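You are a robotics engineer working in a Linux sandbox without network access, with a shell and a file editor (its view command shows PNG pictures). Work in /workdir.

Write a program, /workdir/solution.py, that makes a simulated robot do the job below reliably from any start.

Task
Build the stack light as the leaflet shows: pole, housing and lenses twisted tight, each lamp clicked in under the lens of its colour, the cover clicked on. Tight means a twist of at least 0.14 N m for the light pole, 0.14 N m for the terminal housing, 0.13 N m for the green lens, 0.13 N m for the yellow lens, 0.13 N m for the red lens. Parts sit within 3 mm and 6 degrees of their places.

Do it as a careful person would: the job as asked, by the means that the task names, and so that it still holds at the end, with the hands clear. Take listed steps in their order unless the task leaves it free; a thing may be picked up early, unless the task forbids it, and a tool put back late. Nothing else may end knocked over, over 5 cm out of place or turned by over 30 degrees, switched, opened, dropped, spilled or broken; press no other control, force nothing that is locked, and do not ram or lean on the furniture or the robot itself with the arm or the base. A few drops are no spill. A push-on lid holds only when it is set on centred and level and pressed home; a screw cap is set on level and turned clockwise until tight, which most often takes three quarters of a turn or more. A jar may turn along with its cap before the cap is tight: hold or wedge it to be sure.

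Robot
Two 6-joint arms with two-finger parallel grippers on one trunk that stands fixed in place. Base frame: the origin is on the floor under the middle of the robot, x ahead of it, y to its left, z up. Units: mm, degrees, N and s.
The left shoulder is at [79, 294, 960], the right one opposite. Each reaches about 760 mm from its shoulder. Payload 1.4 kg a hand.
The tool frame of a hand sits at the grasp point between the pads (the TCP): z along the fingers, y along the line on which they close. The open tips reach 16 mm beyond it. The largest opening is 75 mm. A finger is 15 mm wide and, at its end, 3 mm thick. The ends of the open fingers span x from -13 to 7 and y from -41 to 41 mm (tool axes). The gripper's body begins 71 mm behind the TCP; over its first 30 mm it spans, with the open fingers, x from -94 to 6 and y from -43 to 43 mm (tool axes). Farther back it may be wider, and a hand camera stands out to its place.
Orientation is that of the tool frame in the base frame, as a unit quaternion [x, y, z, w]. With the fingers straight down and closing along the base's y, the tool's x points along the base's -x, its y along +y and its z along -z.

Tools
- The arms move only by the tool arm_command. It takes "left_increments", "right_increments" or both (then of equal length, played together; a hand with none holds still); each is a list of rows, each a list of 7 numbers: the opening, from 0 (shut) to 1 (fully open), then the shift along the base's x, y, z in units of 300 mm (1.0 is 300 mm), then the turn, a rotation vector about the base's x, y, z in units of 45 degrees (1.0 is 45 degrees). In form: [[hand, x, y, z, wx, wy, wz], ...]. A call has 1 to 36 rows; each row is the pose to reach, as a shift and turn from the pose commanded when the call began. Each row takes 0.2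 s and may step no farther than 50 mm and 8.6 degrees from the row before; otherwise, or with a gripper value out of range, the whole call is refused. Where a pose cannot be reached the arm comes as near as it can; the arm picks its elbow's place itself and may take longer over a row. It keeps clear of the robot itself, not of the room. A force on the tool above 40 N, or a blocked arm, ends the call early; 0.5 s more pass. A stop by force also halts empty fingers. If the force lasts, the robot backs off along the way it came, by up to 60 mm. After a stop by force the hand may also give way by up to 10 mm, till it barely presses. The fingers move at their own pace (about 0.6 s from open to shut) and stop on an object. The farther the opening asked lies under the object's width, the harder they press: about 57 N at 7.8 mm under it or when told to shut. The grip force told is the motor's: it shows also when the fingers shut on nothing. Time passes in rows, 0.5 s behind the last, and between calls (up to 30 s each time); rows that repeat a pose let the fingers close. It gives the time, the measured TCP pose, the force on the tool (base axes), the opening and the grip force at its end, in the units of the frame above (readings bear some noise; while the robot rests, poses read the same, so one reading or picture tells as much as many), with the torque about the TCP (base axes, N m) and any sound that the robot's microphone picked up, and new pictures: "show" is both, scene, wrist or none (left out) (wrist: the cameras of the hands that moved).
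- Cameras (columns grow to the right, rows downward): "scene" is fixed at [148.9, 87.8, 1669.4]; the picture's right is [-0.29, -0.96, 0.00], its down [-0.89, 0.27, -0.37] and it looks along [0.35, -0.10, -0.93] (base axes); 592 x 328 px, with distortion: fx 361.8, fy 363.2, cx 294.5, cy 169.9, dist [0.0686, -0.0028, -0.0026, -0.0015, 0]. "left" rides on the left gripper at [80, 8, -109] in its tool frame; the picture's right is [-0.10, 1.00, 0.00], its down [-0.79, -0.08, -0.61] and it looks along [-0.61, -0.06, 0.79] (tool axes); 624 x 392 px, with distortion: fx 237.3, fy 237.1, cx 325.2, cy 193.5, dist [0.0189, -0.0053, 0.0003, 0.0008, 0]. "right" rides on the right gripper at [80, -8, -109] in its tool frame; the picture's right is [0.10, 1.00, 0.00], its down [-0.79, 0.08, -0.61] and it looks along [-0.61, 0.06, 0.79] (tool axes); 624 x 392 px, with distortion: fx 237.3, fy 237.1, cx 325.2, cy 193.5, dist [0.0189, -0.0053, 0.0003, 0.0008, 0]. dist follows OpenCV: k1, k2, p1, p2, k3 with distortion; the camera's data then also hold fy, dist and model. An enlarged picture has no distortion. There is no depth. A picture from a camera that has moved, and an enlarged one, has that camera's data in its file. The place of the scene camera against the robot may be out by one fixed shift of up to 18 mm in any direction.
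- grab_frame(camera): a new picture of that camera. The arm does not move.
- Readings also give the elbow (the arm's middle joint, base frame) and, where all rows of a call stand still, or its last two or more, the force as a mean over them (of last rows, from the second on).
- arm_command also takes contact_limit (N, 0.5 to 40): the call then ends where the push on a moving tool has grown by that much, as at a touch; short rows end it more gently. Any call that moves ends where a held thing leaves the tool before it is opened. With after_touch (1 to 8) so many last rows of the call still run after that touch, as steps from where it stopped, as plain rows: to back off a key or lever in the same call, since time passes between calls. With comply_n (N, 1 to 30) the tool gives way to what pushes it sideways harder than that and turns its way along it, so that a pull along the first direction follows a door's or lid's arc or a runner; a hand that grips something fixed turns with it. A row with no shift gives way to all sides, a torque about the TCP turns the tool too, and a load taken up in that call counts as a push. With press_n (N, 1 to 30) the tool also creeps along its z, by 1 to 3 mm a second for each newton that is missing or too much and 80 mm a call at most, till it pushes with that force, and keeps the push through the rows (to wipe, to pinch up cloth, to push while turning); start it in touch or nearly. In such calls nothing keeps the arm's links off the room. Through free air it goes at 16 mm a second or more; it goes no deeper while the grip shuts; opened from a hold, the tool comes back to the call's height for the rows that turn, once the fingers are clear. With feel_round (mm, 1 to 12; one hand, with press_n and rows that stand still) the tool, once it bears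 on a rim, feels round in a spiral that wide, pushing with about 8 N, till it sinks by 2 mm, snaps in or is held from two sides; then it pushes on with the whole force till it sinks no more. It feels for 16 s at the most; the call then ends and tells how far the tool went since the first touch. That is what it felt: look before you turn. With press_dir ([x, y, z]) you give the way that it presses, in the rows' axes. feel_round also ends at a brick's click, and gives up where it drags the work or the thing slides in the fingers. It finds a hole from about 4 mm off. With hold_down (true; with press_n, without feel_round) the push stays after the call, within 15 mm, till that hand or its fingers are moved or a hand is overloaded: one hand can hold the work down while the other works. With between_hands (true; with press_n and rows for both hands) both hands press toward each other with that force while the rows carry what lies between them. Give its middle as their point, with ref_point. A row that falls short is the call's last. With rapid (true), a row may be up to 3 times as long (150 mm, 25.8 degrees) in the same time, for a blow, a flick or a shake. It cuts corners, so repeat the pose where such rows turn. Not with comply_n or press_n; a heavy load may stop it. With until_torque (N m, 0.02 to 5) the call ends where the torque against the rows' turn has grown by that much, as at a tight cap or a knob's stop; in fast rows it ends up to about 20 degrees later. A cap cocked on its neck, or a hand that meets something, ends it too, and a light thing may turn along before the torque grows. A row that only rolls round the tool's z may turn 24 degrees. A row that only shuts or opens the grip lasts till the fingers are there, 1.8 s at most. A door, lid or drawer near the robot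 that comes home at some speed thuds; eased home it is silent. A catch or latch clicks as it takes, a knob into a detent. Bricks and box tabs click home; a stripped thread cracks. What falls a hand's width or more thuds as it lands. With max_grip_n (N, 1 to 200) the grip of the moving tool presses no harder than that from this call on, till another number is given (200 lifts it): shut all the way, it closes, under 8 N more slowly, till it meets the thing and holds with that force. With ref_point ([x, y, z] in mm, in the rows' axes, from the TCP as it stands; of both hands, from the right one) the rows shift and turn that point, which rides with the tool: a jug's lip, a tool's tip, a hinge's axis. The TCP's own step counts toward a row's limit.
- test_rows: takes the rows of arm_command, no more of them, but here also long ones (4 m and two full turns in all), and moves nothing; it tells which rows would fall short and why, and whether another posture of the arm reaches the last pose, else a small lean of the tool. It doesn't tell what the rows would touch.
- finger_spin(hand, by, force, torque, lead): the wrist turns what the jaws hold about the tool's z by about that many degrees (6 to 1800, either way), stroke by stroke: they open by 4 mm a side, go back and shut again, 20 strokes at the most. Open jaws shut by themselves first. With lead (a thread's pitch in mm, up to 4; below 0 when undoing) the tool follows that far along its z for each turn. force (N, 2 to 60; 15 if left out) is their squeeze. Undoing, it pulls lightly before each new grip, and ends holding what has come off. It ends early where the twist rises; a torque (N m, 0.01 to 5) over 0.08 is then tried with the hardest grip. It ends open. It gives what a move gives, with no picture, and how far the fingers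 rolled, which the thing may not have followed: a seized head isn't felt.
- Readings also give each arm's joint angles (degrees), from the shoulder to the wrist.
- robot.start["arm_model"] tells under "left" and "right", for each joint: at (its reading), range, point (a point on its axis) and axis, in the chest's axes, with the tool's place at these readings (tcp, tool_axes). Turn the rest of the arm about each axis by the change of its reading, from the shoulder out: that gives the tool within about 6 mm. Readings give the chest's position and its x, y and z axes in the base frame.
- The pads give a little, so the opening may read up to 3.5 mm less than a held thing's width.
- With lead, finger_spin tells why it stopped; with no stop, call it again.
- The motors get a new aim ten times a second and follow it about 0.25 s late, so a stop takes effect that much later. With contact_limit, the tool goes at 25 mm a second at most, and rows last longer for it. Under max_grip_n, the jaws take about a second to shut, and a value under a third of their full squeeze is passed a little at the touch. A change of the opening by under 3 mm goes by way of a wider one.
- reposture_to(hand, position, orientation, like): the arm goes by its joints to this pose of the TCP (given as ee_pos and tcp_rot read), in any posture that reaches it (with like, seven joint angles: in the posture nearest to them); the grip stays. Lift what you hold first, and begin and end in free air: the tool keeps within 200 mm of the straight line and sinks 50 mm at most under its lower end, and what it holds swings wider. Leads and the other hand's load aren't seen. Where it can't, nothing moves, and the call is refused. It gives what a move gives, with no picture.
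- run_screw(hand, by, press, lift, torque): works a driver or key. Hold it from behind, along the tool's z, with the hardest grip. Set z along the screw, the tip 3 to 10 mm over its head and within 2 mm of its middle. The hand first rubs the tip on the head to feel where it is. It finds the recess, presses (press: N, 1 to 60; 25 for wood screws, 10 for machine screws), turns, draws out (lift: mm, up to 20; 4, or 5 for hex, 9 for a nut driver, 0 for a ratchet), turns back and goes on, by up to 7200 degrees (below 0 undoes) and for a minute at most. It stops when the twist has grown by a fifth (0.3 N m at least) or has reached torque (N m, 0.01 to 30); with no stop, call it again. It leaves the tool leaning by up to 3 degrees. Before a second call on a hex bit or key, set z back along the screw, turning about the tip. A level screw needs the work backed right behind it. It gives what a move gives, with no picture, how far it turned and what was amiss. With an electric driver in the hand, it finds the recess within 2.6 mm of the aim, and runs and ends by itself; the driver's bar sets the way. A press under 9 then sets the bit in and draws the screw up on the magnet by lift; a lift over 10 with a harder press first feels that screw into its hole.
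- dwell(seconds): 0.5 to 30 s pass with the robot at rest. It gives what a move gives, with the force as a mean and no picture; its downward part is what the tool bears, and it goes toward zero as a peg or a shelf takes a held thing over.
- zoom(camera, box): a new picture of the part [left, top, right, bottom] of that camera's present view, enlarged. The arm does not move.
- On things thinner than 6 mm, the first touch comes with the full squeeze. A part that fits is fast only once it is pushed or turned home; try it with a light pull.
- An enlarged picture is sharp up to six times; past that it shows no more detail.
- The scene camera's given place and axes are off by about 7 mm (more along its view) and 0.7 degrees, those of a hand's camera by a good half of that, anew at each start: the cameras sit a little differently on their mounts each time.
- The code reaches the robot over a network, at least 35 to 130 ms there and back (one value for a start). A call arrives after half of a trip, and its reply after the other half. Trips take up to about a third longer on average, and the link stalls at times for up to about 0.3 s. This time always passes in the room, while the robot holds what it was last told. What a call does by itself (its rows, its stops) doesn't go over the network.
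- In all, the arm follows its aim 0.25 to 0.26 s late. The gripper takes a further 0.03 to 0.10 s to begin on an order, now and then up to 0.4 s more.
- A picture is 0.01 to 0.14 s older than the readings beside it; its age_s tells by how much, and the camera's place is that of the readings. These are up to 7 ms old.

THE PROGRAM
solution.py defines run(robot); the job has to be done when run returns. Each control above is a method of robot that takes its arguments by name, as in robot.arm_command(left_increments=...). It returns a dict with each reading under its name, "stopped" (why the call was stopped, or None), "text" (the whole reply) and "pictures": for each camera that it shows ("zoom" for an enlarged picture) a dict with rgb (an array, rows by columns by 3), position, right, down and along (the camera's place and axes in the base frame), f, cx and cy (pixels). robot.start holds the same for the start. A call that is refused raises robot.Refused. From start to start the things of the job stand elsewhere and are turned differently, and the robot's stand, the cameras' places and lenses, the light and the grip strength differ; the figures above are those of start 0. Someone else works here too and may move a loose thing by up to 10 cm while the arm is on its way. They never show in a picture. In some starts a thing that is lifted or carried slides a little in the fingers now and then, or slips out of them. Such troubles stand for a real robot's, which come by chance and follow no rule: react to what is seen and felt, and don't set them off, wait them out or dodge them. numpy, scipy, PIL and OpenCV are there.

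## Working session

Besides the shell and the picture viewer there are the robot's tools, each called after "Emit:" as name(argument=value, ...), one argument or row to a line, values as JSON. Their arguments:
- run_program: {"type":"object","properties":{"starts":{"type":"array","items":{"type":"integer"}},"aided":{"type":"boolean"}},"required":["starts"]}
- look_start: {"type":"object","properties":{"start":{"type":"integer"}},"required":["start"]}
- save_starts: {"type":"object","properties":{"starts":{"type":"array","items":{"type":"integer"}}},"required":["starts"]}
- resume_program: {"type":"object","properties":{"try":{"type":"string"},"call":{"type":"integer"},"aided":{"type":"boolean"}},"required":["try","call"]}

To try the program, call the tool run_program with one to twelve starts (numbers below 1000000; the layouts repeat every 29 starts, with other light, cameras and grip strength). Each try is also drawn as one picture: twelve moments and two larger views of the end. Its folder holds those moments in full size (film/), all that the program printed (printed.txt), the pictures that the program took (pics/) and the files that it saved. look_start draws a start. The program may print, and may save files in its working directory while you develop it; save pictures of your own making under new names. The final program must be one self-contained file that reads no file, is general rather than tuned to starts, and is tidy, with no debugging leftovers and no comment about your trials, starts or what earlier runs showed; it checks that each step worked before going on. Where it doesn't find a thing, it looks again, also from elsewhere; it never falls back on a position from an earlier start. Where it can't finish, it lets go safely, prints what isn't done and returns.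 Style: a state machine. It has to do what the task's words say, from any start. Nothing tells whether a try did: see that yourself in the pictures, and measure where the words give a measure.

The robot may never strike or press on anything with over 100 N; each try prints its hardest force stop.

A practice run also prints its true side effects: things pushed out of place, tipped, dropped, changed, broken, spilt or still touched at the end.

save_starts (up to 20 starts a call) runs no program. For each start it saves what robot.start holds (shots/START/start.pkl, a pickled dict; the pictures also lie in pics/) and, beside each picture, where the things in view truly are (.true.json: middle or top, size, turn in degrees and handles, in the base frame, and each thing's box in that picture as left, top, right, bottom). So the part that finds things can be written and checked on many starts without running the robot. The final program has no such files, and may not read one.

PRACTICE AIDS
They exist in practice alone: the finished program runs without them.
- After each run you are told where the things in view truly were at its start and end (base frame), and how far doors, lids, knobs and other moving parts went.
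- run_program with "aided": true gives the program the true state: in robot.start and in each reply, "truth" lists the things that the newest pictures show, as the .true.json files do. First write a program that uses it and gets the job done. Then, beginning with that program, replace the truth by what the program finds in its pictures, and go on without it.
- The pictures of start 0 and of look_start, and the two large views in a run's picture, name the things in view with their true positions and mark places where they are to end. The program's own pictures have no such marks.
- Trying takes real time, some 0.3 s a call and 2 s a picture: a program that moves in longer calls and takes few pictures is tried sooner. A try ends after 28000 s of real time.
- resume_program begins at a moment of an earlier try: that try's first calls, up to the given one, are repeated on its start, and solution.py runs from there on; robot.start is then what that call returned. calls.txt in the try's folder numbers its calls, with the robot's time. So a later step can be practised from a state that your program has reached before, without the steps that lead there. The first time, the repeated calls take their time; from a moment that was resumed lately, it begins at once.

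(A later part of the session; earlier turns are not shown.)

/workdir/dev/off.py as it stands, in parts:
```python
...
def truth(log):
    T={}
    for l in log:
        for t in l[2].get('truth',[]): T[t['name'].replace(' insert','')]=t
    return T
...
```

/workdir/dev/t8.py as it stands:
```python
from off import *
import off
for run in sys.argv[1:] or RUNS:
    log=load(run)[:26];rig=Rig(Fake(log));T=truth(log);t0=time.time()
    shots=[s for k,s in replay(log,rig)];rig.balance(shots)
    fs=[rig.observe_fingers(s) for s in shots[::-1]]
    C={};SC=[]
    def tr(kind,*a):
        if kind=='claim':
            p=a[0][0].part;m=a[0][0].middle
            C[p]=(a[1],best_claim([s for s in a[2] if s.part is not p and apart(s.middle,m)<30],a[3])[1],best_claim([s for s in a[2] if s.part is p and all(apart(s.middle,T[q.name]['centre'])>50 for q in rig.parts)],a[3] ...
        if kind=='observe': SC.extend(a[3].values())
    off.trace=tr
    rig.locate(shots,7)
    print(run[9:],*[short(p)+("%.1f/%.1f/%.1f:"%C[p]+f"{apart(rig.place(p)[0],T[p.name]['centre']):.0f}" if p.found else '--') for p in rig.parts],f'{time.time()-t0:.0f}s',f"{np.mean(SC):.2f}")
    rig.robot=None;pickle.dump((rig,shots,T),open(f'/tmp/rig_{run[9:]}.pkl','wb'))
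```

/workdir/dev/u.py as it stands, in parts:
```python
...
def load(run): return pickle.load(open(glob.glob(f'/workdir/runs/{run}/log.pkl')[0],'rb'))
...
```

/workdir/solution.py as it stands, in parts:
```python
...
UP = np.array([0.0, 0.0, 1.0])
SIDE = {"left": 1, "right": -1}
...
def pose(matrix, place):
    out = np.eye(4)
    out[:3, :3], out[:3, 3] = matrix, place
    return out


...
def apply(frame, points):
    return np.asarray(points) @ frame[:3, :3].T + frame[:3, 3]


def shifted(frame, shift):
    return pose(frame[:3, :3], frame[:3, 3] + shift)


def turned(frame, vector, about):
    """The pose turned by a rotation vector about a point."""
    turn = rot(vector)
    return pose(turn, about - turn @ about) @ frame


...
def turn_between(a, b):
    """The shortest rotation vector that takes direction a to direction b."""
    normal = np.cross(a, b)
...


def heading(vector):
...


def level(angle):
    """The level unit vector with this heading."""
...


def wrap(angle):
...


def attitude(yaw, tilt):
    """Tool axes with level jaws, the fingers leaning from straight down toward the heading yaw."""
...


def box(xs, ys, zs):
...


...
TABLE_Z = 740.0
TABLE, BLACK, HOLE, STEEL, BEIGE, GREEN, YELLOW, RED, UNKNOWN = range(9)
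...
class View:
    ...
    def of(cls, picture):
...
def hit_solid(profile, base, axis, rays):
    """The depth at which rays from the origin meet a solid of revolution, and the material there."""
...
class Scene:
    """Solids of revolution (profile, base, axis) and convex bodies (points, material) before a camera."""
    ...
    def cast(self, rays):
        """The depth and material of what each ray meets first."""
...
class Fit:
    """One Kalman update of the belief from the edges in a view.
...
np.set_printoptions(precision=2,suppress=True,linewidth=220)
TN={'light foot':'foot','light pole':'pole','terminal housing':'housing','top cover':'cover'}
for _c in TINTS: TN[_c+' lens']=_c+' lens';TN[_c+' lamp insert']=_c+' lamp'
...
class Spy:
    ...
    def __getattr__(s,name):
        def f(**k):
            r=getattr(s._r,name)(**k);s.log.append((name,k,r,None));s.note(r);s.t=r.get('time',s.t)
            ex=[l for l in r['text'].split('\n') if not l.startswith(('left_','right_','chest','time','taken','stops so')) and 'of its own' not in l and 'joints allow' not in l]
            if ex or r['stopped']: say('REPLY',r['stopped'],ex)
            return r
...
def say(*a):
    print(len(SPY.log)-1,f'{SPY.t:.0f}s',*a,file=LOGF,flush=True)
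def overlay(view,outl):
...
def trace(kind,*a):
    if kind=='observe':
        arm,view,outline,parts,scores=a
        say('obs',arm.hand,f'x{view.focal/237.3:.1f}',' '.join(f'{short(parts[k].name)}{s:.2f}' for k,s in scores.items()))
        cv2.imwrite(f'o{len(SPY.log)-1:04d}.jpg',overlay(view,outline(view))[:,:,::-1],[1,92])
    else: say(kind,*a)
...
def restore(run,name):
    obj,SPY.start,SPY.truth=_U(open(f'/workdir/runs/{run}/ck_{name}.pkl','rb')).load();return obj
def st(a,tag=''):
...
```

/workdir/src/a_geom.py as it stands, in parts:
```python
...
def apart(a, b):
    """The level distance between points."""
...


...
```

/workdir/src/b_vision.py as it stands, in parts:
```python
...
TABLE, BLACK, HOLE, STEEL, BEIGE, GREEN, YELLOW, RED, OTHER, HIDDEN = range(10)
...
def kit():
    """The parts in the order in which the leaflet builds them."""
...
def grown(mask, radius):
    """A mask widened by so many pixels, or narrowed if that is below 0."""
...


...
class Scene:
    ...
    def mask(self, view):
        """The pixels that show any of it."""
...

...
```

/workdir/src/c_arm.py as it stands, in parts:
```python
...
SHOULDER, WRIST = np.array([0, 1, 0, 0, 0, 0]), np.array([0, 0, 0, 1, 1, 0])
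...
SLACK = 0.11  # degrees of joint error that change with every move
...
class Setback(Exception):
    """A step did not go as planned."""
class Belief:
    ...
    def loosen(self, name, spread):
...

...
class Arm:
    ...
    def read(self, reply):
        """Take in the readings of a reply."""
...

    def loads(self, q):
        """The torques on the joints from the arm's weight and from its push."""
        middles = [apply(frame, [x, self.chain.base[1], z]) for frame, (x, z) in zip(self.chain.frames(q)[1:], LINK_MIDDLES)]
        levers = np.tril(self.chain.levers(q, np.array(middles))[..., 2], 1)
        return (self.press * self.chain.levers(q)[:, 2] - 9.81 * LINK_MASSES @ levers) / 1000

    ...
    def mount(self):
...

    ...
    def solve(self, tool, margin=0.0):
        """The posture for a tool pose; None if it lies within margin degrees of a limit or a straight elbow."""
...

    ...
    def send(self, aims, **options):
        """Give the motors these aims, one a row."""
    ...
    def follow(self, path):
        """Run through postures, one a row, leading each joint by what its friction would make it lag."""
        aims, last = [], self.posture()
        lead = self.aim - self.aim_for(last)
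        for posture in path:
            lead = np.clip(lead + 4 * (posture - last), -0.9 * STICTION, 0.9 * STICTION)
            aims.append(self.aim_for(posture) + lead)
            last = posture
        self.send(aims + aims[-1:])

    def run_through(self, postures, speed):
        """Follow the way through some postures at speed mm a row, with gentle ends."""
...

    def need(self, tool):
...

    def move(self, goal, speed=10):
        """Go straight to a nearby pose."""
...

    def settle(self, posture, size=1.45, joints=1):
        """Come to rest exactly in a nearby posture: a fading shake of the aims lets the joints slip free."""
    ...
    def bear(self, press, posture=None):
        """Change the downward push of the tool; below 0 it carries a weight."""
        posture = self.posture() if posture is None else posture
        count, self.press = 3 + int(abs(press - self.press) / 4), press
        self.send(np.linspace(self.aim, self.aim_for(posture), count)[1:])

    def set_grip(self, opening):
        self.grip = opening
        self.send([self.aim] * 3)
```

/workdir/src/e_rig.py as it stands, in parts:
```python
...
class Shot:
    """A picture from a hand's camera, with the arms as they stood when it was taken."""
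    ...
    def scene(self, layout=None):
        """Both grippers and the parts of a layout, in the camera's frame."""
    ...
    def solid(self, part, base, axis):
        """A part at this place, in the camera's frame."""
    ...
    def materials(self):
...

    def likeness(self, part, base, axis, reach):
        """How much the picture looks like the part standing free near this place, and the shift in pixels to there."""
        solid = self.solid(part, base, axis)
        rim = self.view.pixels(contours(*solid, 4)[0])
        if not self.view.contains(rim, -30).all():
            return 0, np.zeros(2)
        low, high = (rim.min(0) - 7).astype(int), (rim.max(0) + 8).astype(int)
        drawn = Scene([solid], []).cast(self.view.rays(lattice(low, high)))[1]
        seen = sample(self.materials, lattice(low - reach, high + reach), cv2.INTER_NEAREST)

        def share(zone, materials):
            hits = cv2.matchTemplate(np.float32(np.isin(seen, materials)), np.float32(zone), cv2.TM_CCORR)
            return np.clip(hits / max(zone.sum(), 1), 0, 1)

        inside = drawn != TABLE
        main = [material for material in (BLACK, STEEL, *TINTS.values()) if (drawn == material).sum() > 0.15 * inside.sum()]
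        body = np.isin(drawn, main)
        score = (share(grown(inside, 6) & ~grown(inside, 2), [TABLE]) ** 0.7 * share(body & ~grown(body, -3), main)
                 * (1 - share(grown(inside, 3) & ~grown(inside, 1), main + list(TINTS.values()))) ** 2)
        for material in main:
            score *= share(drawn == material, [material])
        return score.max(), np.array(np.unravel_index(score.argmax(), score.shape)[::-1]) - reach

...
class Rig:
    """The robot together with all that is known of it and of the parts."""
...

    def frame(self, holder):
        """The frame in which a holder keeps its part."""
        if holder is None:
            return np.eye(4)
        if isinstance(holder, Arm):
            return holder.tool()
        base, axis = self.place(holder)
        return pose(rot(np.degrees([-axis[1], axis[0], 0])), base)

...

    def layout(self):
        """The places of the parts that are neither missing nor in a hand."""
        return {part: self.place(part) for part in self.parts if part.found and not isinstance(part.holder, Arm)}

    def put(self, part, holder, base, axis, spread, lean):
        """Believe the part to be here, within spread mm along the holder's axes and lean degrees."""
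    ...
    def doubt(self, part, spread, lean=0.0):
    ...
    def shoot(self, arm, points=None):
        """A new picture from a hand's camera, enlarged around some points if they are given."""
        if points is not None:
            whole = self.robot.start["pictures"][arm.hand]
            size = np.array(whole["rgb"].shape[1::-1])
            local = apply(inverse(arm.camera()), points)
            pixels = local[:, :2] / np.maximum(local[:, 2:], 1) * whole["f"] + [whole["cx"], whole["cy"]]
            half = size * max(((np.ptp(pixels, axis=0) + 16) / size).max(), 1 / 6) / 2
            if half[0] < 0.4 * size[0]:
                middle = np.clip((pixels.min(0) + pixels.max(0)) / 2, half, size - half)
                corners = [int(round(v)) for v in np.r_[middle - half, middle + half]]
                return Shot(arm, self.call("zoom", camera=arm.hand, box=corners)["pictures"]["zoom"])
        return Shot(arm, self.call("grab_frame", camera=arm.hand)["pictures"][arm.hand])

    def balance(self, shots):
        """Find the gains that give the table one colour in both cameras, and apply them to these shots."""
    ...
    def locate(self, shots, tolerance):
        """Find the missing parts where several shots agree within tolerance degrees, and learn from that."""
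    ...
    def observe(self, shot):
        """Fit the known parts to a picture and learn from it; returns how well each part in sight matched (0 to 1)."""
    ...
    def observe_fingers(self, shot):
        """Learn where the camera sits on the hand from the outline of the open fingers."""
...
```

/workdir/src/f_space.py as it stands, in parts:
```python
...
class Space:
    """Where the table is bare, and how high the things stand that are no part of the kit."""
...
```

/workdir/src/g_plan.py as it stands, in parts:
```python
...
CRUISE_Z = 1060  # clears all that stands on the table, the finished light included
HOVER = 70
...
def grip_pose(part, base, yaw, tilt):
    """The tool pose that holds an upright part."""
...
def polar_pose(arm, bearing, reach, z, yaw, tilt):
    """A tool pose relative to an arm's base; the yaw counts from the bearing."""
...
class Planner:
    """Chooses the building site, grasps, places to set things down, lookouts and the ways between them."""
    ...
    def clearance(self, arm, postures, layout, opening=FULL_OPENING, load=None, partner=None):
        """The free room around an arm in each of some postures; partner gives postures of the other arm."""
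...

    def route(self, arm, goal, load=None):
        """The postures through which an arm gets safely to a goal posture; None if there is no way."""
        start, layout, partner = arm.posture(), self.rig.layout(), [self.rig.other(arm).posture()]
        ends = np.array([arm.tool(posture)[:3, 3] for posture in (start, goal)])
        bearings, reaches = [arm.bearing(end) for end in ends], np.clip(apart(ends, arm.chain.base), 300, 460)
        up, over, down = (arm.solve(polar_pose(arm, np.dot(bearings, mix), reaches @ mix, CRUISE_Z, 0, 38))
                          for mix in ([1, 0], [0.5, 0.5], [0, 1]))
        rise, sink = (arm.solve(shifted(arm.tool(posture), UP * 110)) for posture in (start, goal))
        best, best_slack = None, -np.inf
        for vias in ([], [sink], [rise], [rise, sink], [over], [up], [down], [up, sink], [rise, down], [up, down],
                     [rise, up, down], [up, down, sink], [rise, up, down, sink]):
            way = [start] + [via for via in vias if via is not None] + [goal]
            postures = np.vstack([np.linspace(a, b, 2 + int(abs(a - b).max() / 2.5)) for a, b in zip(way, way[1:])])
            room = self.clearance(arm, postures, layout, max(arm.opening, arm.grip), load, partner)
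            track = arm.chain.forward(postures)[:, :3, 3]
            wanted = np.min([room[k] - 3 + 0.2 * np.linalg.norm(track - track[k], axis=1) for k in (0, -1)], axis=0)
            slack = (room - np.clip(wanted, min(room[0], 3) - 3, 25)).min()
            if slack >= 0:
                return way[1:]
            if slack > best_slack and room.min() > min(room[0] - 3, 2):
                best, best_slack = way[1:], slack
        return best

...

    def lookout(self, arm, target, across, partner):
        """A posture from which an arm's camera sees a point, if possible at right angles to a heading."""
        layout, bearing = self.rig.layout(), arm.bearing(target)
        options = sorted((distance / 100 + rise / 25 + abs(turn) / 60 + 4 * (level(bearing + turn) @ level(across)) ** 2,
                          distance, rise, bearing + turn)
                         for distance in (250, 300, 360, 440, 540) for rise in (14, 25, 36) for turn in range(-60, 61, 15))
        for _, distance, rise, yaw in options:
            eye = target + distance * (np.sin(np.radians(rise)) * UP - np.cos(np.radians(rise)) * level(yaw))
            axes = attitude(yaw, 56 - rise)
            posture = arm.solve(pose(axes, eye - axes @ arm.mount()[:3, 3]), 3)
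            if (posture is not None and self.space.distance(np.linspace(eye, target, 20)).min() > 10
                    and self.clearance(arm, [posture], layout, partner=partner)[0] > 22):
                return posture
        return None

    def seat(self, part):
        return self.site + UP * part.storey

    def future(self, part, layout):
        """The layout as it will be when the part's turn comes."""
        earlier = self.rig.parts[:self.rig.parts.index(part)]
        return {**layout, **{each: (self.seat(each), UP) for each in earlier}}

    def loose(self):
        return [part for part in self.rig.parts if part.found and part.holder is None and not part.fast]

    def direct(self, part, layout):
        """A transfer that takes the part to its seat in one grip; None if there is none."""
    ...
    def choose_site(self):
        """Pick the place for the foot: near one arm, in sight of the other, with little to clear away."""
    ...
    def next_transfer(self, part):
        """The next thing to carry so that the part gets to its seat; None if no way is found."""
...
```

```bash
cd /workdir; python3 - <<'E'
import re
def sub(f,a,b,n=1):
    s=open(f).read();assert s.count(a)>=1,(f,a);open(f,'w').write(s.replace(a,b) if n==0 else s.replace(a,b,n))
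g='src/g_plan.py'
sub(g,'''    def route(self, arm, goal, load=None):''','''    def route(self, arm, goal):''')
sub(g,'max(arm.opening, arm.grip), load, partner)','max(arm.opening, arm.grip), self.rig.held(arm), partner)')
s=open(g).read();i=s.index('    def lookout(');j=s.index('    def seat(')
s=s[:i]+'''    def lookouts(self, arm, target, partner, rises, across=None):
        """Postures from which an arm's camera sees a point, first those at right angles to a heading."""
        layout, bearing = self.rig.layout(), arm.bearing(target)
        options = sorted((distance / 100 + abs(rise - rises[0]) / 25 + abs(turn) / 60
                          + (0 if across is None else 4 * (level(bearing + turn) @ level(across)) ** 2),
                          distance, rise, bearing + turn)
                         for distance in (250, 300, 360, 440, 540) for rise in rises for turn in range(-75, 76, 15))
        for _, distance, rise, yaw in options:
            eye = target + distance * (np.sin(np.radians(rise)) * UP - np.cos(np.radians(rise)) * level(yaw))
            axes = attitude(yaw, 56 - rise)
            tool = pose(axes, eye - axes @ arm.mount()[:3, 3])
            posture = arm.solve(tool, 3)
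            if (posture is not None and apart(tool[:3, 3], arm.chain.base) > 225
                    and self.space.distance(np.linspace(eye, target, 20)[:-2]).min() > 10
                    and self.clearance(arm, [posture], layout, partner=partner)[0] > 22
                    and self.route(arm, posture)):
                yield posture

'''+s[j:]
open(g,'w').write(s)
e='src/e_rig.py'
sub(e,'''    def frame(self, holder):''','''    def held(self, arm):
        return next((part for part in self.parts if part.found and part.holder is arm), None)

    def frame(self, holder):''')
sub(e,'''    def layout(self):''','''    def seat(self, part):
        """The place that a part has when it is home on the light."""
        base, axis = self.place(part.under)
        return base + axis * (part.under.height - part.overlap), axis

    def gap(self, part):
        """How far a part is above its seat, and how far beside it."""
        seat, axis = self.seat(part)
        offset = self.place(part)[0] - seat
        return offset @ axis, np.linalg.norm(np.cross(offset, axis))

    def layout(self):''')
sub(e,'''    def likeness(self''','''    def vacant(self, part, layout):
        """Whether the picture shows bare table where the part should be in sight."""
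        pixels = np.argwhere(grown(Scene([self.solid(part, *layout[part])], []).mask(self.view), -3))[:, ::-1]
        rays = self.view.rays(pixels)
        clear = self.scene(layout).cast(rays)[0] >= hit_solid(*self.solid(part, *layout[part]), rays)[0]
        seen = self.materials[pixels[clear, 1], pixels[clear, 0]]
        return (seen == TABLE).sum() > 15 + 0.5 * (seen != HIDDEN).sum()

    def likeness(self''')
c='src/c_arm.py'
sub(c,'''    def loads(self, q):''','''    def strain(self):
        """Allow for the links bending under a contact that has just begun or ended."""
        self.belief.loosen((self.hand, "slack"), np.full(6, 1.5 * SLACK))

    def loads(self, q):''')
sub(c,'''count)[1:])

    def set_grip(self, opening):
        self.grip = opening
        self.send([self.aim] * 3)
''','''count)[1:])
        self.strain()

    def set_grip(self, opening):
        self.grip = opening
        self.send([self.aim] * 4)
        self.strain()
''')
E
cat > dev/ed.py <<'E'
def sub(f,a,b,n=1):
    import glob
    if len(f)==1: f=glob.glob(f'/workdir/src/{f}_*.py')[0]
    s=open(f).read();assert s.count(a)>=1,(f,a);assert n==0 or s.count(a)==1,(f,a,'many');open(f,'w').write(s.replace(a,b))
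def between(f,a,b,new):
    import glob
    if len(f)==1: f=glob.glob(f'/workdir/src/{f}_*.py')[0]
    s=open(f).read();i=s.index(a);j=s.index(b,i+1) if b else len(s);open(f,'w').write(s[:i]+new+s[j:])
E
cat > src/h_job.py <<'E'


# ----------------------------------------------------------------- the job

# Tool poses of the left arm as bearing, reach, height, yaw and tilt; the right arm mirrors them.
PARK = (15, 280, CRUISE_Z, 0, 30)
SURVEY = [(-15, 320, 930, -60, 0), (-18, 380, 930, 0, 30), (-35, 430, 900, 10, 35), (-50, 300, 900, 0, -5),
          (-45, 330, 900, 70, 15), (0, 280, 950, 0, 10)]
HOME = 1.5  # a part that is home lies at most this far above its seat
TORQUE_MARGIN = 1.5


def station(arm, bearing, reach, z, yaw, tilt):
    side = SIDE[arm.hand]
    return arm.chain.solve(polar_pose(arm, side * bearing, reach, z, side * yaw, tilt))


class Skills:
    """The moves and looks that the states of the job are made of."""

    def __init__(self, robot):
        self.rig, self.planner = Rig(robot), None
        self.foot = self.rig.parts[0]

    def travel(self, arm, goal):
        way = self.planner.route(arm, goal)
        if way is None:
            raise Setback("no free way was found")
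        arm.run_through(way, 25 if self.rig.held(arm) else 35)

    def park(self, arm):
        if abs(arm.posture() - station(arm, *PARK)).max() > 3:
            self.travel(arm, station(arm, *PARK))

    def approach(self, arm, postures):
        """Go to the last of some postures, with the other arm clear of them all."""
        other = self.rig.other(arm)
        if (self.planner.clearance(other, [other.posture()], {}, partner=postures)[0] < 15
                or not self.planner.route(arm, postures[-1])):
            self.park(other)
        self.travel(arm, postures[-1])

    def watch(self, part, worker, postures, across):
        """Post the other arm where it sees the part's seat while the worker is in any of some postures."""
        arm = self.rig.other(worker)
        posture = next(self.planner.lookouts(arm, self.rig.seat(part)[0] + 10 * UP, postures, (16, 26, 36), across), None)
        if posture is None:
            raise Setback("no view of the light was found")
        self.travel(arm, posture)
        self.glance(arm)

    def glance(self, arm):
        """Take a wide picture, learn from it, and note the parts that are gone from their places."""
        shot = self.rig.shoot(arm)
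        scores, layout = self.rig.observe(shot), self.rig.layout()
        for part in self.planner.loose():
            if scores.get(part, 1) < Fit.MATCH and shot.vacant(part, layout):
                part.found = False
        return shot

    def examine(self, arm, part, below=0):
        """Take an enlarged picture of a part and of so much under it; returns how well the parts in it matched."""
        spread = (-part.radius - 8 - below / 3, part.radius + 8 + below / 3)
        return self.rig.observe(self.rig.shoot(arm, self.rig.place(part)[0] + box(spread, spread, (-below, part.height))))

    def gauge(self, part):
        """Measure with both cameras how far a part is above its seat."""
        for arm in self.rig.arms:
            self.examine(arm, part, 20 + self.rig.gap(part)[0])
        trace('gauge', part, self.rig)
        return self.rig.gap(part)[0]

    def clasp(self, arm, part):
        arm.set_grip(0)
        trace('clasp', arm.opening, part.width)
        if not -4 < arm.opening - part.width < 1:
            arm.set_grip(part.opening)
            raise Setback(f"the fingers missed the {part.name}")

    def offer(self, part, base, axis, gap):
        """The tool pose that has the held part gap mm above a place."""
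        now, direction = self.rig.place(part)
        return shifted(turned(part.holder.tool(), turn_between(direction, axis), now), base + axis * gap - now)

    def swing(self, part, goal):
        """The turns of the shoulder and the wrist that take the underside of the held part to a nearby point."""
        arm, joints, change = part.holder, np.flatnonzero(SHOULDER + WRIST), np.zeros(6)
        for _ in range(3):
            base = apply(arm.tool(arm.posture() + change), self.rig.belief[part][:3])
            levers = np.radians(arm.chain.levers(arm.posture() + change, base))[joints]
            change[joints] += np.linalg.solve(levers.T, goal - base)
        return change

    def insert(self, part):
        """Lower the held part into its mate. Friction holds all joints but those in use, which keeps the aim exact."""
        arm, rig = part.holder, self.rig
        lever = apart(rig.seat(part)[0], arm.chain.base)
        arm.settle(arm.need(self.offer(part, *rig.seat(part), part.overlap)) - SHOULDER * np.degrees(7 / lever))
        for _ in range(6):
            self.gauge(part)
            seat, axis = rig.seat(part)
            change = self.swing(part, seat + axis * (part.overlap - 0.5))
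            trace('trim', change)
            if np.linalg.norm(change * WRIST) < 0.12:
                break
            arm.settle(arm.posture() + change * WRIST, joints=WRIST)
        arm.run_through([arm.posture() + SHOULDER * (change + np.degrees(2.5 / lever))], 2)
        trace('entered', rig.gap(part))
        arm.settle(arm.need(self.offer(part, *rig.seat(part), 0)), 1.0)
        arm.strain()
        rig.doubt(part, [0.3, 0, 0.3], 0.5)
        return self.gauge(part) < part.overlap - 1.5

    def release(self, part, holder):
        arm, (base, axis) = part.holder, self.rig.place(part)
        if holder is None:
            self.rig.put(part, None, [*base[:2], TABLE_Z], UP, [2, 2, 0.05], 0.05)
        else:
            seat, axis = self.rig.seat(part)
            self.rig.put(part, holder, seat + axis * self.rig.gap(part)[0], axis, [0.3, 0.3, 1], 0.5)
        arm.bear(0)
        arm.set_grip(part.opening)

    def turn(self, part, stroke):
        """Grip the part on the light, turn it through one stroke and let go; returns whether it resisted as if tight."""
        arm, rig = stroke.arm, self.rig

        def hold(yaw):
            return grip_pose(part, rig.place(part)[0], yaw, stroke.tilt)

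        now = stroke.first + wrap(heading(arm.tool()[:3, 1]) - stroke.first + 15) - 105
        arm.run_through([arm.need(hold(yaw)) for yaw in np.linspace(now, stroke.first, 12)], 20)
        friction = abs(arm.torque[2])
        trace('friction', arm.torque)
        self.gauge(part)
        arm.settle(arm.need(hold(stroke.first)))
        self.clasp(arm, part)
        arm.bear(5)
        start, middle, tight = arm.tool(), rig.place(part)[0], False
        for angles in np.array_split(np.arange(0, stroke.last - stroke.first - 1, -7.5)[1:], 5):
            arm.follow([arm.need(shifted(turned(start, UP * angle, middle), UP * angle / 180)) for angle in angles])
            trace('turn', angles[-1], arm.torque, arm.force, arm.opening, arm.aim - arm.q)
            tight = arm.torque[2] - friction > TORQUE_MARGIN * part.torque
            if tight:
                break
        arm.bear(0)
        arm.set_grip(part.opening)
        rig.doubt(self.foot, [2, 2, 0])
        rig.doubt(part, [0, 0, 1])
        return tight


class Job(Skills):
    """The state machine: each state does one step, checks it and returns the next state."""
    PATIENCE = 14  # how often the plan may be made anew for one part

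    def __init__(self, robot):
        super().__init__(robot)
        self.part, self.transfer, self.attempts = self.foot, None, Counter()

    def run(self, state):
        while state:
            trace('state', self, state)
            try:
                state = state()
            except (Setback, self.rig.robot.Refused) as setback:
                print(f"{state.__name__} ({self.part.name}): {setback}")
                state = self.recover

    def survey(self):
        """Look over the table with both hands' cameras, to find the parts, the free room and the arms' errors."""
        rig = self.rig
        shots = [Shot(arm, rig.robot.start["pictures"][arm.hand]) for arm in rig.arms]
        for arm in rig.arms:
            arm.run_through([station(arm, *PARK)], 35)
        for arm in rig.arms:
            for view in SURVEY + [PARK]:
                arm.run_through([station(arm, *view)], 35)
                shots.append(rig.shoot(arm))
        rig.balance(shots)
        for shot in reversed(shots):
            rig.observe_fingers(shot)
        rig.locate(shots, 7)
        self.planner = Planner(rig, Space(rig, shots))
        return self.plan

    def plan(self):
        """Decide what comes next."""
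        rig, planner = self.rig, self.planner
        if all(part.fast for part in rig.parts):
            return self.finish
        part = self.part = next(part for part in rig.parts if not part.fast)
        self.attempts[part] += 1
        if self.attempts[part] > self.PATIENCE:
            return self.finish
        if any(rig.held(arm) for arm in rig.arms):
            return self.set_on if self.transfer.spot is None else self.set_down
        if not all(each.found for each in rig.parts):
            return self.search
        if part.holder:
            return self.twist
        if part is self.foot:
            if planner.site is None:
                planner.choose_site()
            if planner.site is None or apart(rig.place(part)[0], planner.site) < 15:
                part.fast = True
                return self.plan
        else:
            planner.site = rig.place(self.foot)[0]
        self.transfer = planner.next_transfer(part)
        if self.transfer is None:
            raise Setback("no way to fetch it was found")
        return self.pick

    def search(self):
        """Look for the missing parts, first where they last were, then all over the table."""
        rig, shots = self.rig, []
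        places = [rig.place(part)[0] for part in rig.parts if not part.found and part in rig.belief.slots]
        for arm, posture in self.search_postures(places):
            self.approach(arm, [posture])
            shots.append(self.glance(arm))
            rig.locate(shots, 3)
            if all(part.found for part in rig.parts):
                return self.plan
        raise Setback("a part was not found")

    def search_postures(self, places):
        for rise, place, arm in itertools.product((50, 36), places, self.rig.arms):
            partner = [station(self.rig.other(arm), *PARK)]
            for posture in self.planner.lookouts(arm, np.r_[place[:2], TABLE_Z], partner, (rise, rise + 8)):
                yield arm, posture
                break
        for arm, view in itertools.product(self.rig.arms, SURVEY):
            if self.planner.clearance(arm, [station(arm, *view)], self.rig.layout())[0] > 20:
                yield arm, station(arm, *view)

    def pick(self):
        """Take a part from the table."""
        rig, part, (arm, yaw, tilt, postures) = self.rig, self.transfer.part, self.transfer.pick
        expected = rig.place(part)[0]

        def hold(lift=0.0):
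            return grip_pose(part, rig.place(part)[0] + UP * lift, yaw, tilt)

        arm.grip = part.opening
        self.approach(arm, postures)
        rig.doubt(part, [5, 5, 0])
        self.glance(arm)
        part.found = part.found and self.examine(arm, part).get(part, 0) > Fit.MATCH
        if not all(each.found for each in rig.parts) or apart(rig.place(part)[0], expected) > 8:
            return self.plan
        arm.move(hold(part.height - part.grip_height + 12))
        arm.move(hold(4), 6)
        self.examine(arm, part)
        for _ in range(3):
            arm.settle(arm.need(hold()), 1.3)
            if self.examine(arm, part).get(part, 0) < Fit.MATCH:
                raise Setback(f"the {part.name} is not between the fingers")
            trace('pickmiss', (arm.tool() - hold())[:3, 3])
            if np.linalg.norm((arm.tool() - hold())[:3, 3]) < 1.8:
                break
        self.clasp(arm, part)
        rig.put(part, arm, *rig.place(part), [0.4, 0.25, 0.4], 0.5)
        rig.belief[part][[1, 4]] = 0
        arm.bear(-part.weight)
        arm.move(shifted(arm.tool(), UP * HOVER))
        return self.set_on if self.transfer.spot is None else self.set_down

    def carry(self):
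        """Bring the held part over its destination, and see how it lies in the fingers there."""
        part, (arm, _, _, postures) = self.transfer.part, self.transfer.drop
        self.approach(arm, postures)
        self.rig.doubt(part, [1.5, 0.1, 1.5], 2)
        self.glance(arm)
        self.examine(arm, part)
        trace('inhand', self.rig.belief[part])

    def set_down(self):
        """Stand the held part on a free spot of the table."""
        part, arm, spot = self.transfer.part, self.transfer.drop.arm, self.transfer.spot
        self.carry()
        arm.move(self.offer(part, spot, UP, 10))
        self.glance(arm)
        arm.settle(arm.need(self.offer(part, spot, UP, 5)), 1.2)
        arm.move(self.offer(part, spot, UP, -3), 2)
        self.release(part, None)
        arm.move(shifted(arm.tool(), UP * HOVER), 7)
        part.found = self.examine(arm, part).get(part, 0) > Fit.MATCH
        return self.plan

    def set_on(self):
        """Set the held part on the light, centred and level."""
        rig, part, (arm, yaw, _, postures) = self.rig, self.part, self.transfer.drop
        rig.doubt(self.foot, [2, 2, 0])
        self.carry()
        self.watch(part, arm, postures, yaw)
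        for _ in range(4):
            arm.move(self.offer(part, *rig.seat(part), part.overlap + 12), 7)
            self.gauge(part)
            if self.insert(part):
                break
        else:
            raise Setback("it did not go onto its seat")
        if not part.torque:
            return self.press
        self.release(part, part.under)
        arm.move(shifted(arm.tool(), UP * HOVER), 7)
        return self.twist

    def press(self):
        """Push a lamp or the cover until it has clicked home."""
        rig, part, arm = self.rig, self.part, self.part.holder
        for force in (7, 13, 20, 28):
            arm.bear(force, arm.need(self.offer(part, *rig.seat(part), -1)))
            arm.bear(0)
            rig.doubt(part, [0.5, 0, 0.5], 1)
            if self.gauge(part) < HOME:
                break
        else:
            raise Setback("it did not click")
        self.release(part, part.under)
        arm.move(shifted(arm.tool(), UP * HOVER), 7)
        part.fast = self.gauge(part) < HOME
        return self.plan

    def twist(self):
        """Turn a threaded part clockwise, stroke by stroke, until it is down on its seat and tight."""
        rig, part = self.rig, self.part
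        stroke = self.planner.stroke(part, rig.place(part)[0], rig.layout())
        if stroke is None:
            raise Setback("no hand has room to turn it")
        arm, yaw = stroke.arm, (stroke.first + stroke.last) / 2
        lift = UP * (part.height - part.grip_height + 20)
        postures = stroke.postures + [arm.need(grip_pose(part, rig.place(part)[0] + lift, yaw, stroke.tilt))]
        arm.grip = part.opening
        self.approach(arm, postures)
        self.watch(part, arm, postures, None)
        self.glance(arm)
        arm.move(grip_pose(part, rig.place(part)[0], yaw, stroke.tilt), 7)
        for _ in range(10):
            tight = self.turn(part, stroke)
            if tight:
                break
        arm.move(shifted(arm.tool(), lift), 7)
        part.fast = self.gauge(part) < HOME and tight
        return self.plan

    def recover(self):
        """After a setback: ease off, note what the hands hold, and draw them up."""
        return None

    def finish(self):
        """Draw both hands clear, and tell what isn't done."""
        for arm in self.rig.arms:
            self.park(arm)
        missing = [part.name for part in self.rig.parts if not part.fast]
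        print("Not done: " + ", ".join(missing) if missing else "The stack light is built.")


def run(robot):
    job = Job(robot)
    job.run(job.survey)
E
cat > dev/dbg.py <<'E'

# development-only harness
import pickle, time, traceback, builtins, glob as _glob
np.set_printoptions(precision=2,suppress=True,linewidth=220,legacy='1.25')
def short(p):
    n=getattr(p,'name',p);return {'light foot':'F','light pole':'P','terminal housing':'H','top cover':'C'}.get(n) or (n[0].upper() if 'lens' in n else n[0] if n.endswith('lamp') else n)
def strip(r): return {**r,'pictures':{k:{**p,'rgb':None} for k,p in r.get('pictures',{}).items()}}
class Spy:
    def __init__(s,robot):
        s._r=robot;s.start=robot.start;s.Refused=robot.Refused;s.log={0:('start',{},robot.start)};s.truth={};s.n=0;s.t=0;s.note(robot.start);s.rig=None
    def note(s,r):
        for t in r.get('truth',[]): s.truth[t['name'].replace(' insert','')]=t
    def __getattr__(s,name):
        def f(**k):
            try: r=getattr(s._r,name)(**k)
            except s.Refused as e: s.n+=1;s.log[s.n]=(name,k,None);say('REFUSED',name,e);raise
            s.n+=1;s.log[s.n]=(name,k,strip(r));s.note(r);s.t=r.get('time',s.t)
            ex=[l for l in r['text'].split('\n') if not l.startswith(('left_','right_','chest','time','taken','stops so')) and 'of its own' not in l and 'joints allow' not in l]
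            if ex: say('REPLY',ex)
            return r
        return f
SPY=None;LOGF=None;OUT='.';SAVE=True
def say(*a):
    builtins.print(SPY.n,f'{SPY.t:.0f}s',*[round(float(x),2) if isinstance(x,float) else x for x in a],file=LOGF,flush=True)
def print(*a): say('PRINT',*a);builtins.print(str(a[0])[:90])
def overlay(view,outl):
    im=np.clip(view.rgb,0,255).astype(np.uint8)
    for k,(e,_) in outl.items():
        d,w=e.locate(2)
        for p,g in zip(e.pixels,(w>0)&(abs(d)<1)): cv2.circle(im,tuple(int(a) for a in p*16),7,(0,255,255) if g else (255,0,255),-1,cv2.LINE_AA,4)
    return im[::-1,::-1]
def err(rig,p):
    t=SPY.truth.get(p.name)
    if not p.found: return short(p)+'?'+(f"{t['centre']}t{t['tilt']}" if t else '')
    b,a=rig.place(p);return short(p)+(f"{np.linalg.norm(b+a*p.height/2-t['centre']):.0f}"+(f"t{t['tilt']}" if t['tilt']>1 else '') if t else '')
def trace(kind,*a):
    if kind=='observe':
        shot,outline,parts,scores=a;view=shot.view
        say('obs',shot.arm.hand,f'x{view.focal/237.3:.1f}',' '.join(f'{short(parts[k])}{s:.2f}' for k,s in scores.items()))
        cv2.imwrite(f'{OUT}/o{SPY.n:04d}.jpg',overlay(view,outline(view))[:,:,::-1],[1,90])
    elif kind=='state':
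        job,st=a;t=job.transfer
        say('STATE',st.__name__,short(job.part),t and f'{short(t.part)} {t.pick.arm.hand} t{t.pick.tilt} {t.spot}' if st.__name__=='pick' else '',' '.join(err(job.rig,p) for p in job.rig.parts) if SPY.truth and job.planner else '')
        if SAVE and job.planner: ckpt(job,st.__name__)
    elif kind=='gauge':
        p,rig=a;s,ax=rig.seat(p);b,d=rig.place(p);t=SPY.truth.get(p.name);f=SPY.truth.get('light foot')
        say('gauge',short(p),b-s,np.degrees((d-ax)[:2]),t and (t['centre'],t['yaw'],t['tilt'],f['centre'][:2],f['yaw']))
    elif kind=='claim': say('claim',short(a[0][0].part),len(a[0]),a[1],a[0][0].middle)
    else: say(kind,*a)
SPACES={}
class _P(pickle.Pickler):
    top=None
    def persistent_id(s,o):
        if isinstance(o,Spy): return 'spy'
        if isinstance(o,type) and globals().get(o.__name__) is o: return 'c:'+o.__name__
        if isinstance(o,Space) and o is not s.top:
            if id(o) not in SPACES:
                SPACES[id(o)]=(f'sp_{SPY.n}.pkl',o);p=_P(open(SPACES[id(o)][0],'wb'));p.top=o;p.dump(o)
            return 's:'+SPACES[id(o)][0]
class _U(pickle.Unpickler):
    def persistent_load(s,p): return SPY if p=='spy' else globals()[p[2:]] if p[0]=='c' else _U(open(_U.dir+p[2:],'rb')).load()
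def ckpt(job,name): _P(open(f'ck_{SPY.n}_{name}.pkl','wb')).dump((job,name,SPY.start['pictures']['left']['rgb'].shape,strip(SPY.start),SPY.truth,SPY.t))
def restore(run,n,name='*'):
    _U.dir=f'/workdir/runs/{run}/';import os
    job,name,shape,SPY.start,SPY.truth,SPY.t=_U(open(min(_glob.glob(_U.dir+f'ck_{n}_{name}.pkl'),key=lambda f:'plan' not in f),'rb')).load();SPY.n=n
    for p in SPY.start['pictures'].values(): p['rgb']=np.zeros(shape,np.uint8)
    for p,k in zip(job.rig.parts,kit()): p.__dict__.update({a:b for a,b in k.__dict__.items() if a not in('found','holder','fast','under') or a not in p.__dict__})
    return job,getattr(job,name)
main=run
def run(robot):
    global SPY,LOGF
    SPY=Spy(robot);LOGF=open('log.txt','w');t0=time.time()
    try: main(SPY)
    except Exception: say(traceback.format_exc());builtins.print(traceback.format_exc()[-400:])
    finally:
        say('real',time.time()-t0,'cpu',time.process_time());pickle.dump(SPY.log,open('log.pkl','wb'))
E
cat > b.sh <<'E'
#!/bin/bash
# usage: b.sh [exp/file.py | run call [state]] -> development build
cd /workdir; cat src/[a-y]_*.py dev/dbg.py > solution.py
if [ $# -ge 2 ]; then printf 'def main(robot):\n    job,st=restore("%s",%s,"%s");job.run(st)\n' $1 $2 "${3:-*}" >> solution.py; elif [ $# = 1 ]; then cat $1 >> solution.py; fi
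python3 -m py_compile solution.py
E
./b.sh; python3 -m pyflakes solution.py 2>&1 | head -3; cd dev; python3 t8.py 016_start0 017_start1 017_start25 017_start28
```

```text
python3.13: No module named pyflakes
0 F2.9/0.0/0.0:2 P3.2/0.0/0.7:3 H2.0/0.0/0.0:2 g2.5/0.0/0.0:4 G2.7/0.0/0.0:5 y4.0/0.0/0.0:3 Y3.0/0.5/0.0:3 r2.3/0.0/0.5:4 R2.5/0.4/0.0:4 C3.2/1.4/0.5:3 17s 0.93
1 F1.7/0.0/0.6:4 P1.7/0.0/0.6:5 H3.0/1.6/0.6:3 g2.7/0.0/0.0:4 G2.3/0.0/0.0:4 y2.5/0.0/0.2:4 Y1.7/0.0/0.0:3 r2.2/0.0/0.0:4 R1.0/0.0/0.0:5 C1.9/0.0/1.0:4 16s 0.92
25 F3.6/0.6/0.0:2 P1.9/0.0/0.3:1 H3.9/1.6/0.0:1 g3.6/0.0/0.0:2 G1.9/0.0/0.0:1 y3.5/0.0/1.2:2 Y2.9/0.0/0.0:1 r2.1/0.0/0.0:1 R2.8/0.0/0.0:1 C3.0/0.0/0.0:1 18s 0.93
28 F2.9/0.0/0.0:0 P3.6/0.0/0.2:1 H3.6/0.3/0.0:1 g4.0/0.0/0.0:1 G3.7/0.0/0.0:2 y4.7/0.0/0.0:1 Y1.1/0.0/0.0:2 r2.5/0.0/0.0:2 R1.5/0.0/0.0:3 C4.5/0.0/0.6:2 17s 0.95
```

Emit:
run_program(
  starts=[0,3,28],
  aided=true,
)

```text
start 0: the program ran to its end; ended at 353 s after 165 calls; force stops 0; side effects: none; picture: runs/020_start0/film.png
truly, at the start (base frame, mm): light foot middle [333.0, 150.0, 754.0], turned -127.0 degrees; light pole middle [416.0, 37.0, 769.0], turned 146.0 degrees; terminal housing middle [272.0, 39.0, 760.0], turned 48.0 degrees; green lamp insert middle [599.0, 5.0, 757.0], turned -161.0 degrees; green lens middle [633.0, -168.0, 766.0], turned -116.0 degrees; yellow lamp insert middle [511.0, 44.0, 757.0], turned 166.0 degrees; yellow lens middle [357.0, -22.0, 766.0], turned 17.0 degrees; red lamp insert middle [610.0, 109.0, 757.0], turned -72.0 degrees; red lens middle [522.0, -34.0, 766.0], turned -120.0 degrees; top cover middle [371.0, 268.0, 747.0], turned 165.0 degrees; guard post middle [222.0, 319.0, 755.0], turned -45.0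 degrees; lamp holder middle [488.0, -113.0, 747.0], turned -45.0 degrees; stack light leaflet middle [719.0, 280.0, 873.0], turned -44.0 degrees
truly, at the end (base frame, mm): light foot middle [336.0, 152.0, 754.0], turned -139.0 degrees; light pole middle [336.0, 152.0, 790.0], turned 141.0 degrees; terminal housing middle [200.0, 105.0, 760.0], turned 51.0 degrees; green lamp insert middle [599.0, 5.0, 757.0], turned -161.0 degrees; green lens middle [633.0, -168.0, 766.0], turned -116.0 degrees; yellow lamp insert middle [511.0, 44.0, 757.0], turned 166.0 degrees; yellow lens middle [357.0, -22.0, 766.0], turned 17.0 degrees; red lamp insert middle [610.0, 109.0, 757.0], turned -72.0 degrees; red lens middle [522.0, -34.0, 766.0], turned -120.0 degrees; top cover middle [371.0, 268.0, 747.0], turned 165.0 degrees; guard post middle [222.0, 319.0, 755.0], turned -45.0 degrees; lamp holder middle [488.0, -113.0, 747.0], turned -45.0 degrees; guard post middle [169.0, 363.0, 755.0], turned -45.0 degrees; guard post middle [117.0, 407.0, 755.0], turned -45.0 degrees; stack light leaflet middle [719.0, 280.0, 873.0], turned -44.0 degrees
plan (terminal housing): no way to fetch it was found

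start 3: the program ran to its end; ended at 97 s after 42 calls; force stops 0; side effects: light foot is still touched; light foot does not stay where it was left; picture: runs/020_start3/film.png
truly, at the start (base frame, mm): light foot middle [657.0, 21.0, 754.0], turned -61.0 degrees; light pole middle [388.0, 218.0, 769.0], turned -156.0 degrees; terminal housing middle [350.0, 321.0, 760.0], turned 92.0 degrees; green lamp insert middle [527.0, -86.0, 757.0], turned 127.0 degrees; green lens middle [518.0, 173.0, 766.0], turned 164.0 degrees; yellow lamp insert middle [520.0, -38.0, 757.0], turned 113.0 degrees; yellow lens middle [475.0, 39.0, 766.0], turned 145.0 degrees; red lamp insert middle [596.0, -194.0, 757.0], turned -29.0 degrees; red lens middle [386.0, 9.0, 766.0], turned 22.0 degrees; top cover middle [277.0, 164.0, 747.0], turned -99.0 degrees; guard post middle [222.0, 319.0, 755.0], turned -45.0 degrees; guard post middle [169.0, 363.0, 755.0], turned -45.0 degrees; stack light leaflet middle [597.0, 350.0, 873.0], turned -48.0 degrees; guard post middle [117.0, 407.0, 755.0], turned -45.0 degrees; lamp holder middle [488.0, -113.0, 747.0], turned -45.0 degrees
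truly, at the end (base frame, mm): light foot middle [629.0, 34.0, 779.0], turned -62.0 degrees; light pole middle [388.0, 218.0, 769.0], turned -156.0 degrees; green lamp insert middle [527.0, -86.0, 757.0], turned 127.0 degrees; green lens middle [518.0, 173.0, 766.0], turned 164.0 degrees; yellow lamp insert middle [520.0, -38.0, 757.0], turned 113.0 degrees; yellow lens middle [475.0, 39.0, 766.0], turned 145.0 degrees; red lamp insert middle [596.0, -194.0, 757.0], turned -29.0 degrees; red lens middle [386.0, 9.0, 766.0], turned 22.0 degrees; lamp holder middle [488.0, -113.0, 747.0], turned -45.0 degrees; stack light leaflet middle [597.0, 350.0, 873.0], turned -48.0 degrees
pick (light foot): stopped in row 9 (left hand): the arm was blocked; the commanded pose i

start 28: the program ran to its end; ended at 1312 s after 715 calls; force stops 0; side effects: none; picture: runs/020_start28/film.png
truly, at the start (base frame, mm): light foot middle [350.0, 61.0, 754.0], turned -126.0 degrees; light pole middle [378.0, 176.0, 769.0], turned 122.0 degrees; terminal housing middle [338.0, -94.0, 760.0], turned 24.0 degrees; green lens middle [566.0, -129.0, 766.0], turned 126.0 degrees; yellow lamp insert middle [417.0, -152.0, 757.0], turned -133.0 degrees; yellow lens middle [403.0, -235.0, 766.0], turned -98.0 degrees; red lamp insert middle [730.0, -109.0, 757.0], turned 82.0 degrees; red lens middle [677.0, 23.0, 766.0], turned -102.0 degrees; top cover middle [552.0, 134.0, 747.0], turned -2.0 degrees; guard post middle [257.0, 213.0, 755.0], turned -45.0 degrees; guard post middle [205.0, 257.0, 755.0], turned -45.0 degrees; lamp holder middle [523.0, -219.0, 747.0], turned -45.0 degrees; guard post middle [152.0, 301.0, 755.0], turned -45.0 degrees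; stack light leaflet middle [681.0, 252.0, 873.0], turned -43.0 degrees
truly, at the end (base frame, mm): light foot middle [321.0, 99.0, 754.0], turned 92.0 degrees; light pole middle [321.0, 99.0, 790.0], turned -38.0 degrees; terminal housing middle [321.0, 99.0, 830.0], turned -91.0 degrees; green lens middle [321.0, 99.0, 871.0], turned -48.0 degrees; yellow lens middle [321.0, 99.0, 917.0], turned 103.0 degrees; red lamp insert middle [321.0, 99.0, 950.0], turned 56.0 degrees; red lens middle [321.0, 99.0, 964.0], turned -80.0 degrees; top cover middle [552.0, 134.0, 747.0], turned -2.0 degrees; guard post middle [257.0, 213.0, 755.0], turned -45.0 degrees; guard post middle [205.0, 257.0, 755.0], turned -45.0 degrees; guard post middle [152.0, 301.0, 755.0], turned -45.0 degrees; lamp holder middle [523.0, -219.0, 747.0], turned -45.0 degrees; stack light leaflet middle [681.0, 252.0, 873.0], turned -43.0 degrees
twist (red lens): a pose is out of reach
```

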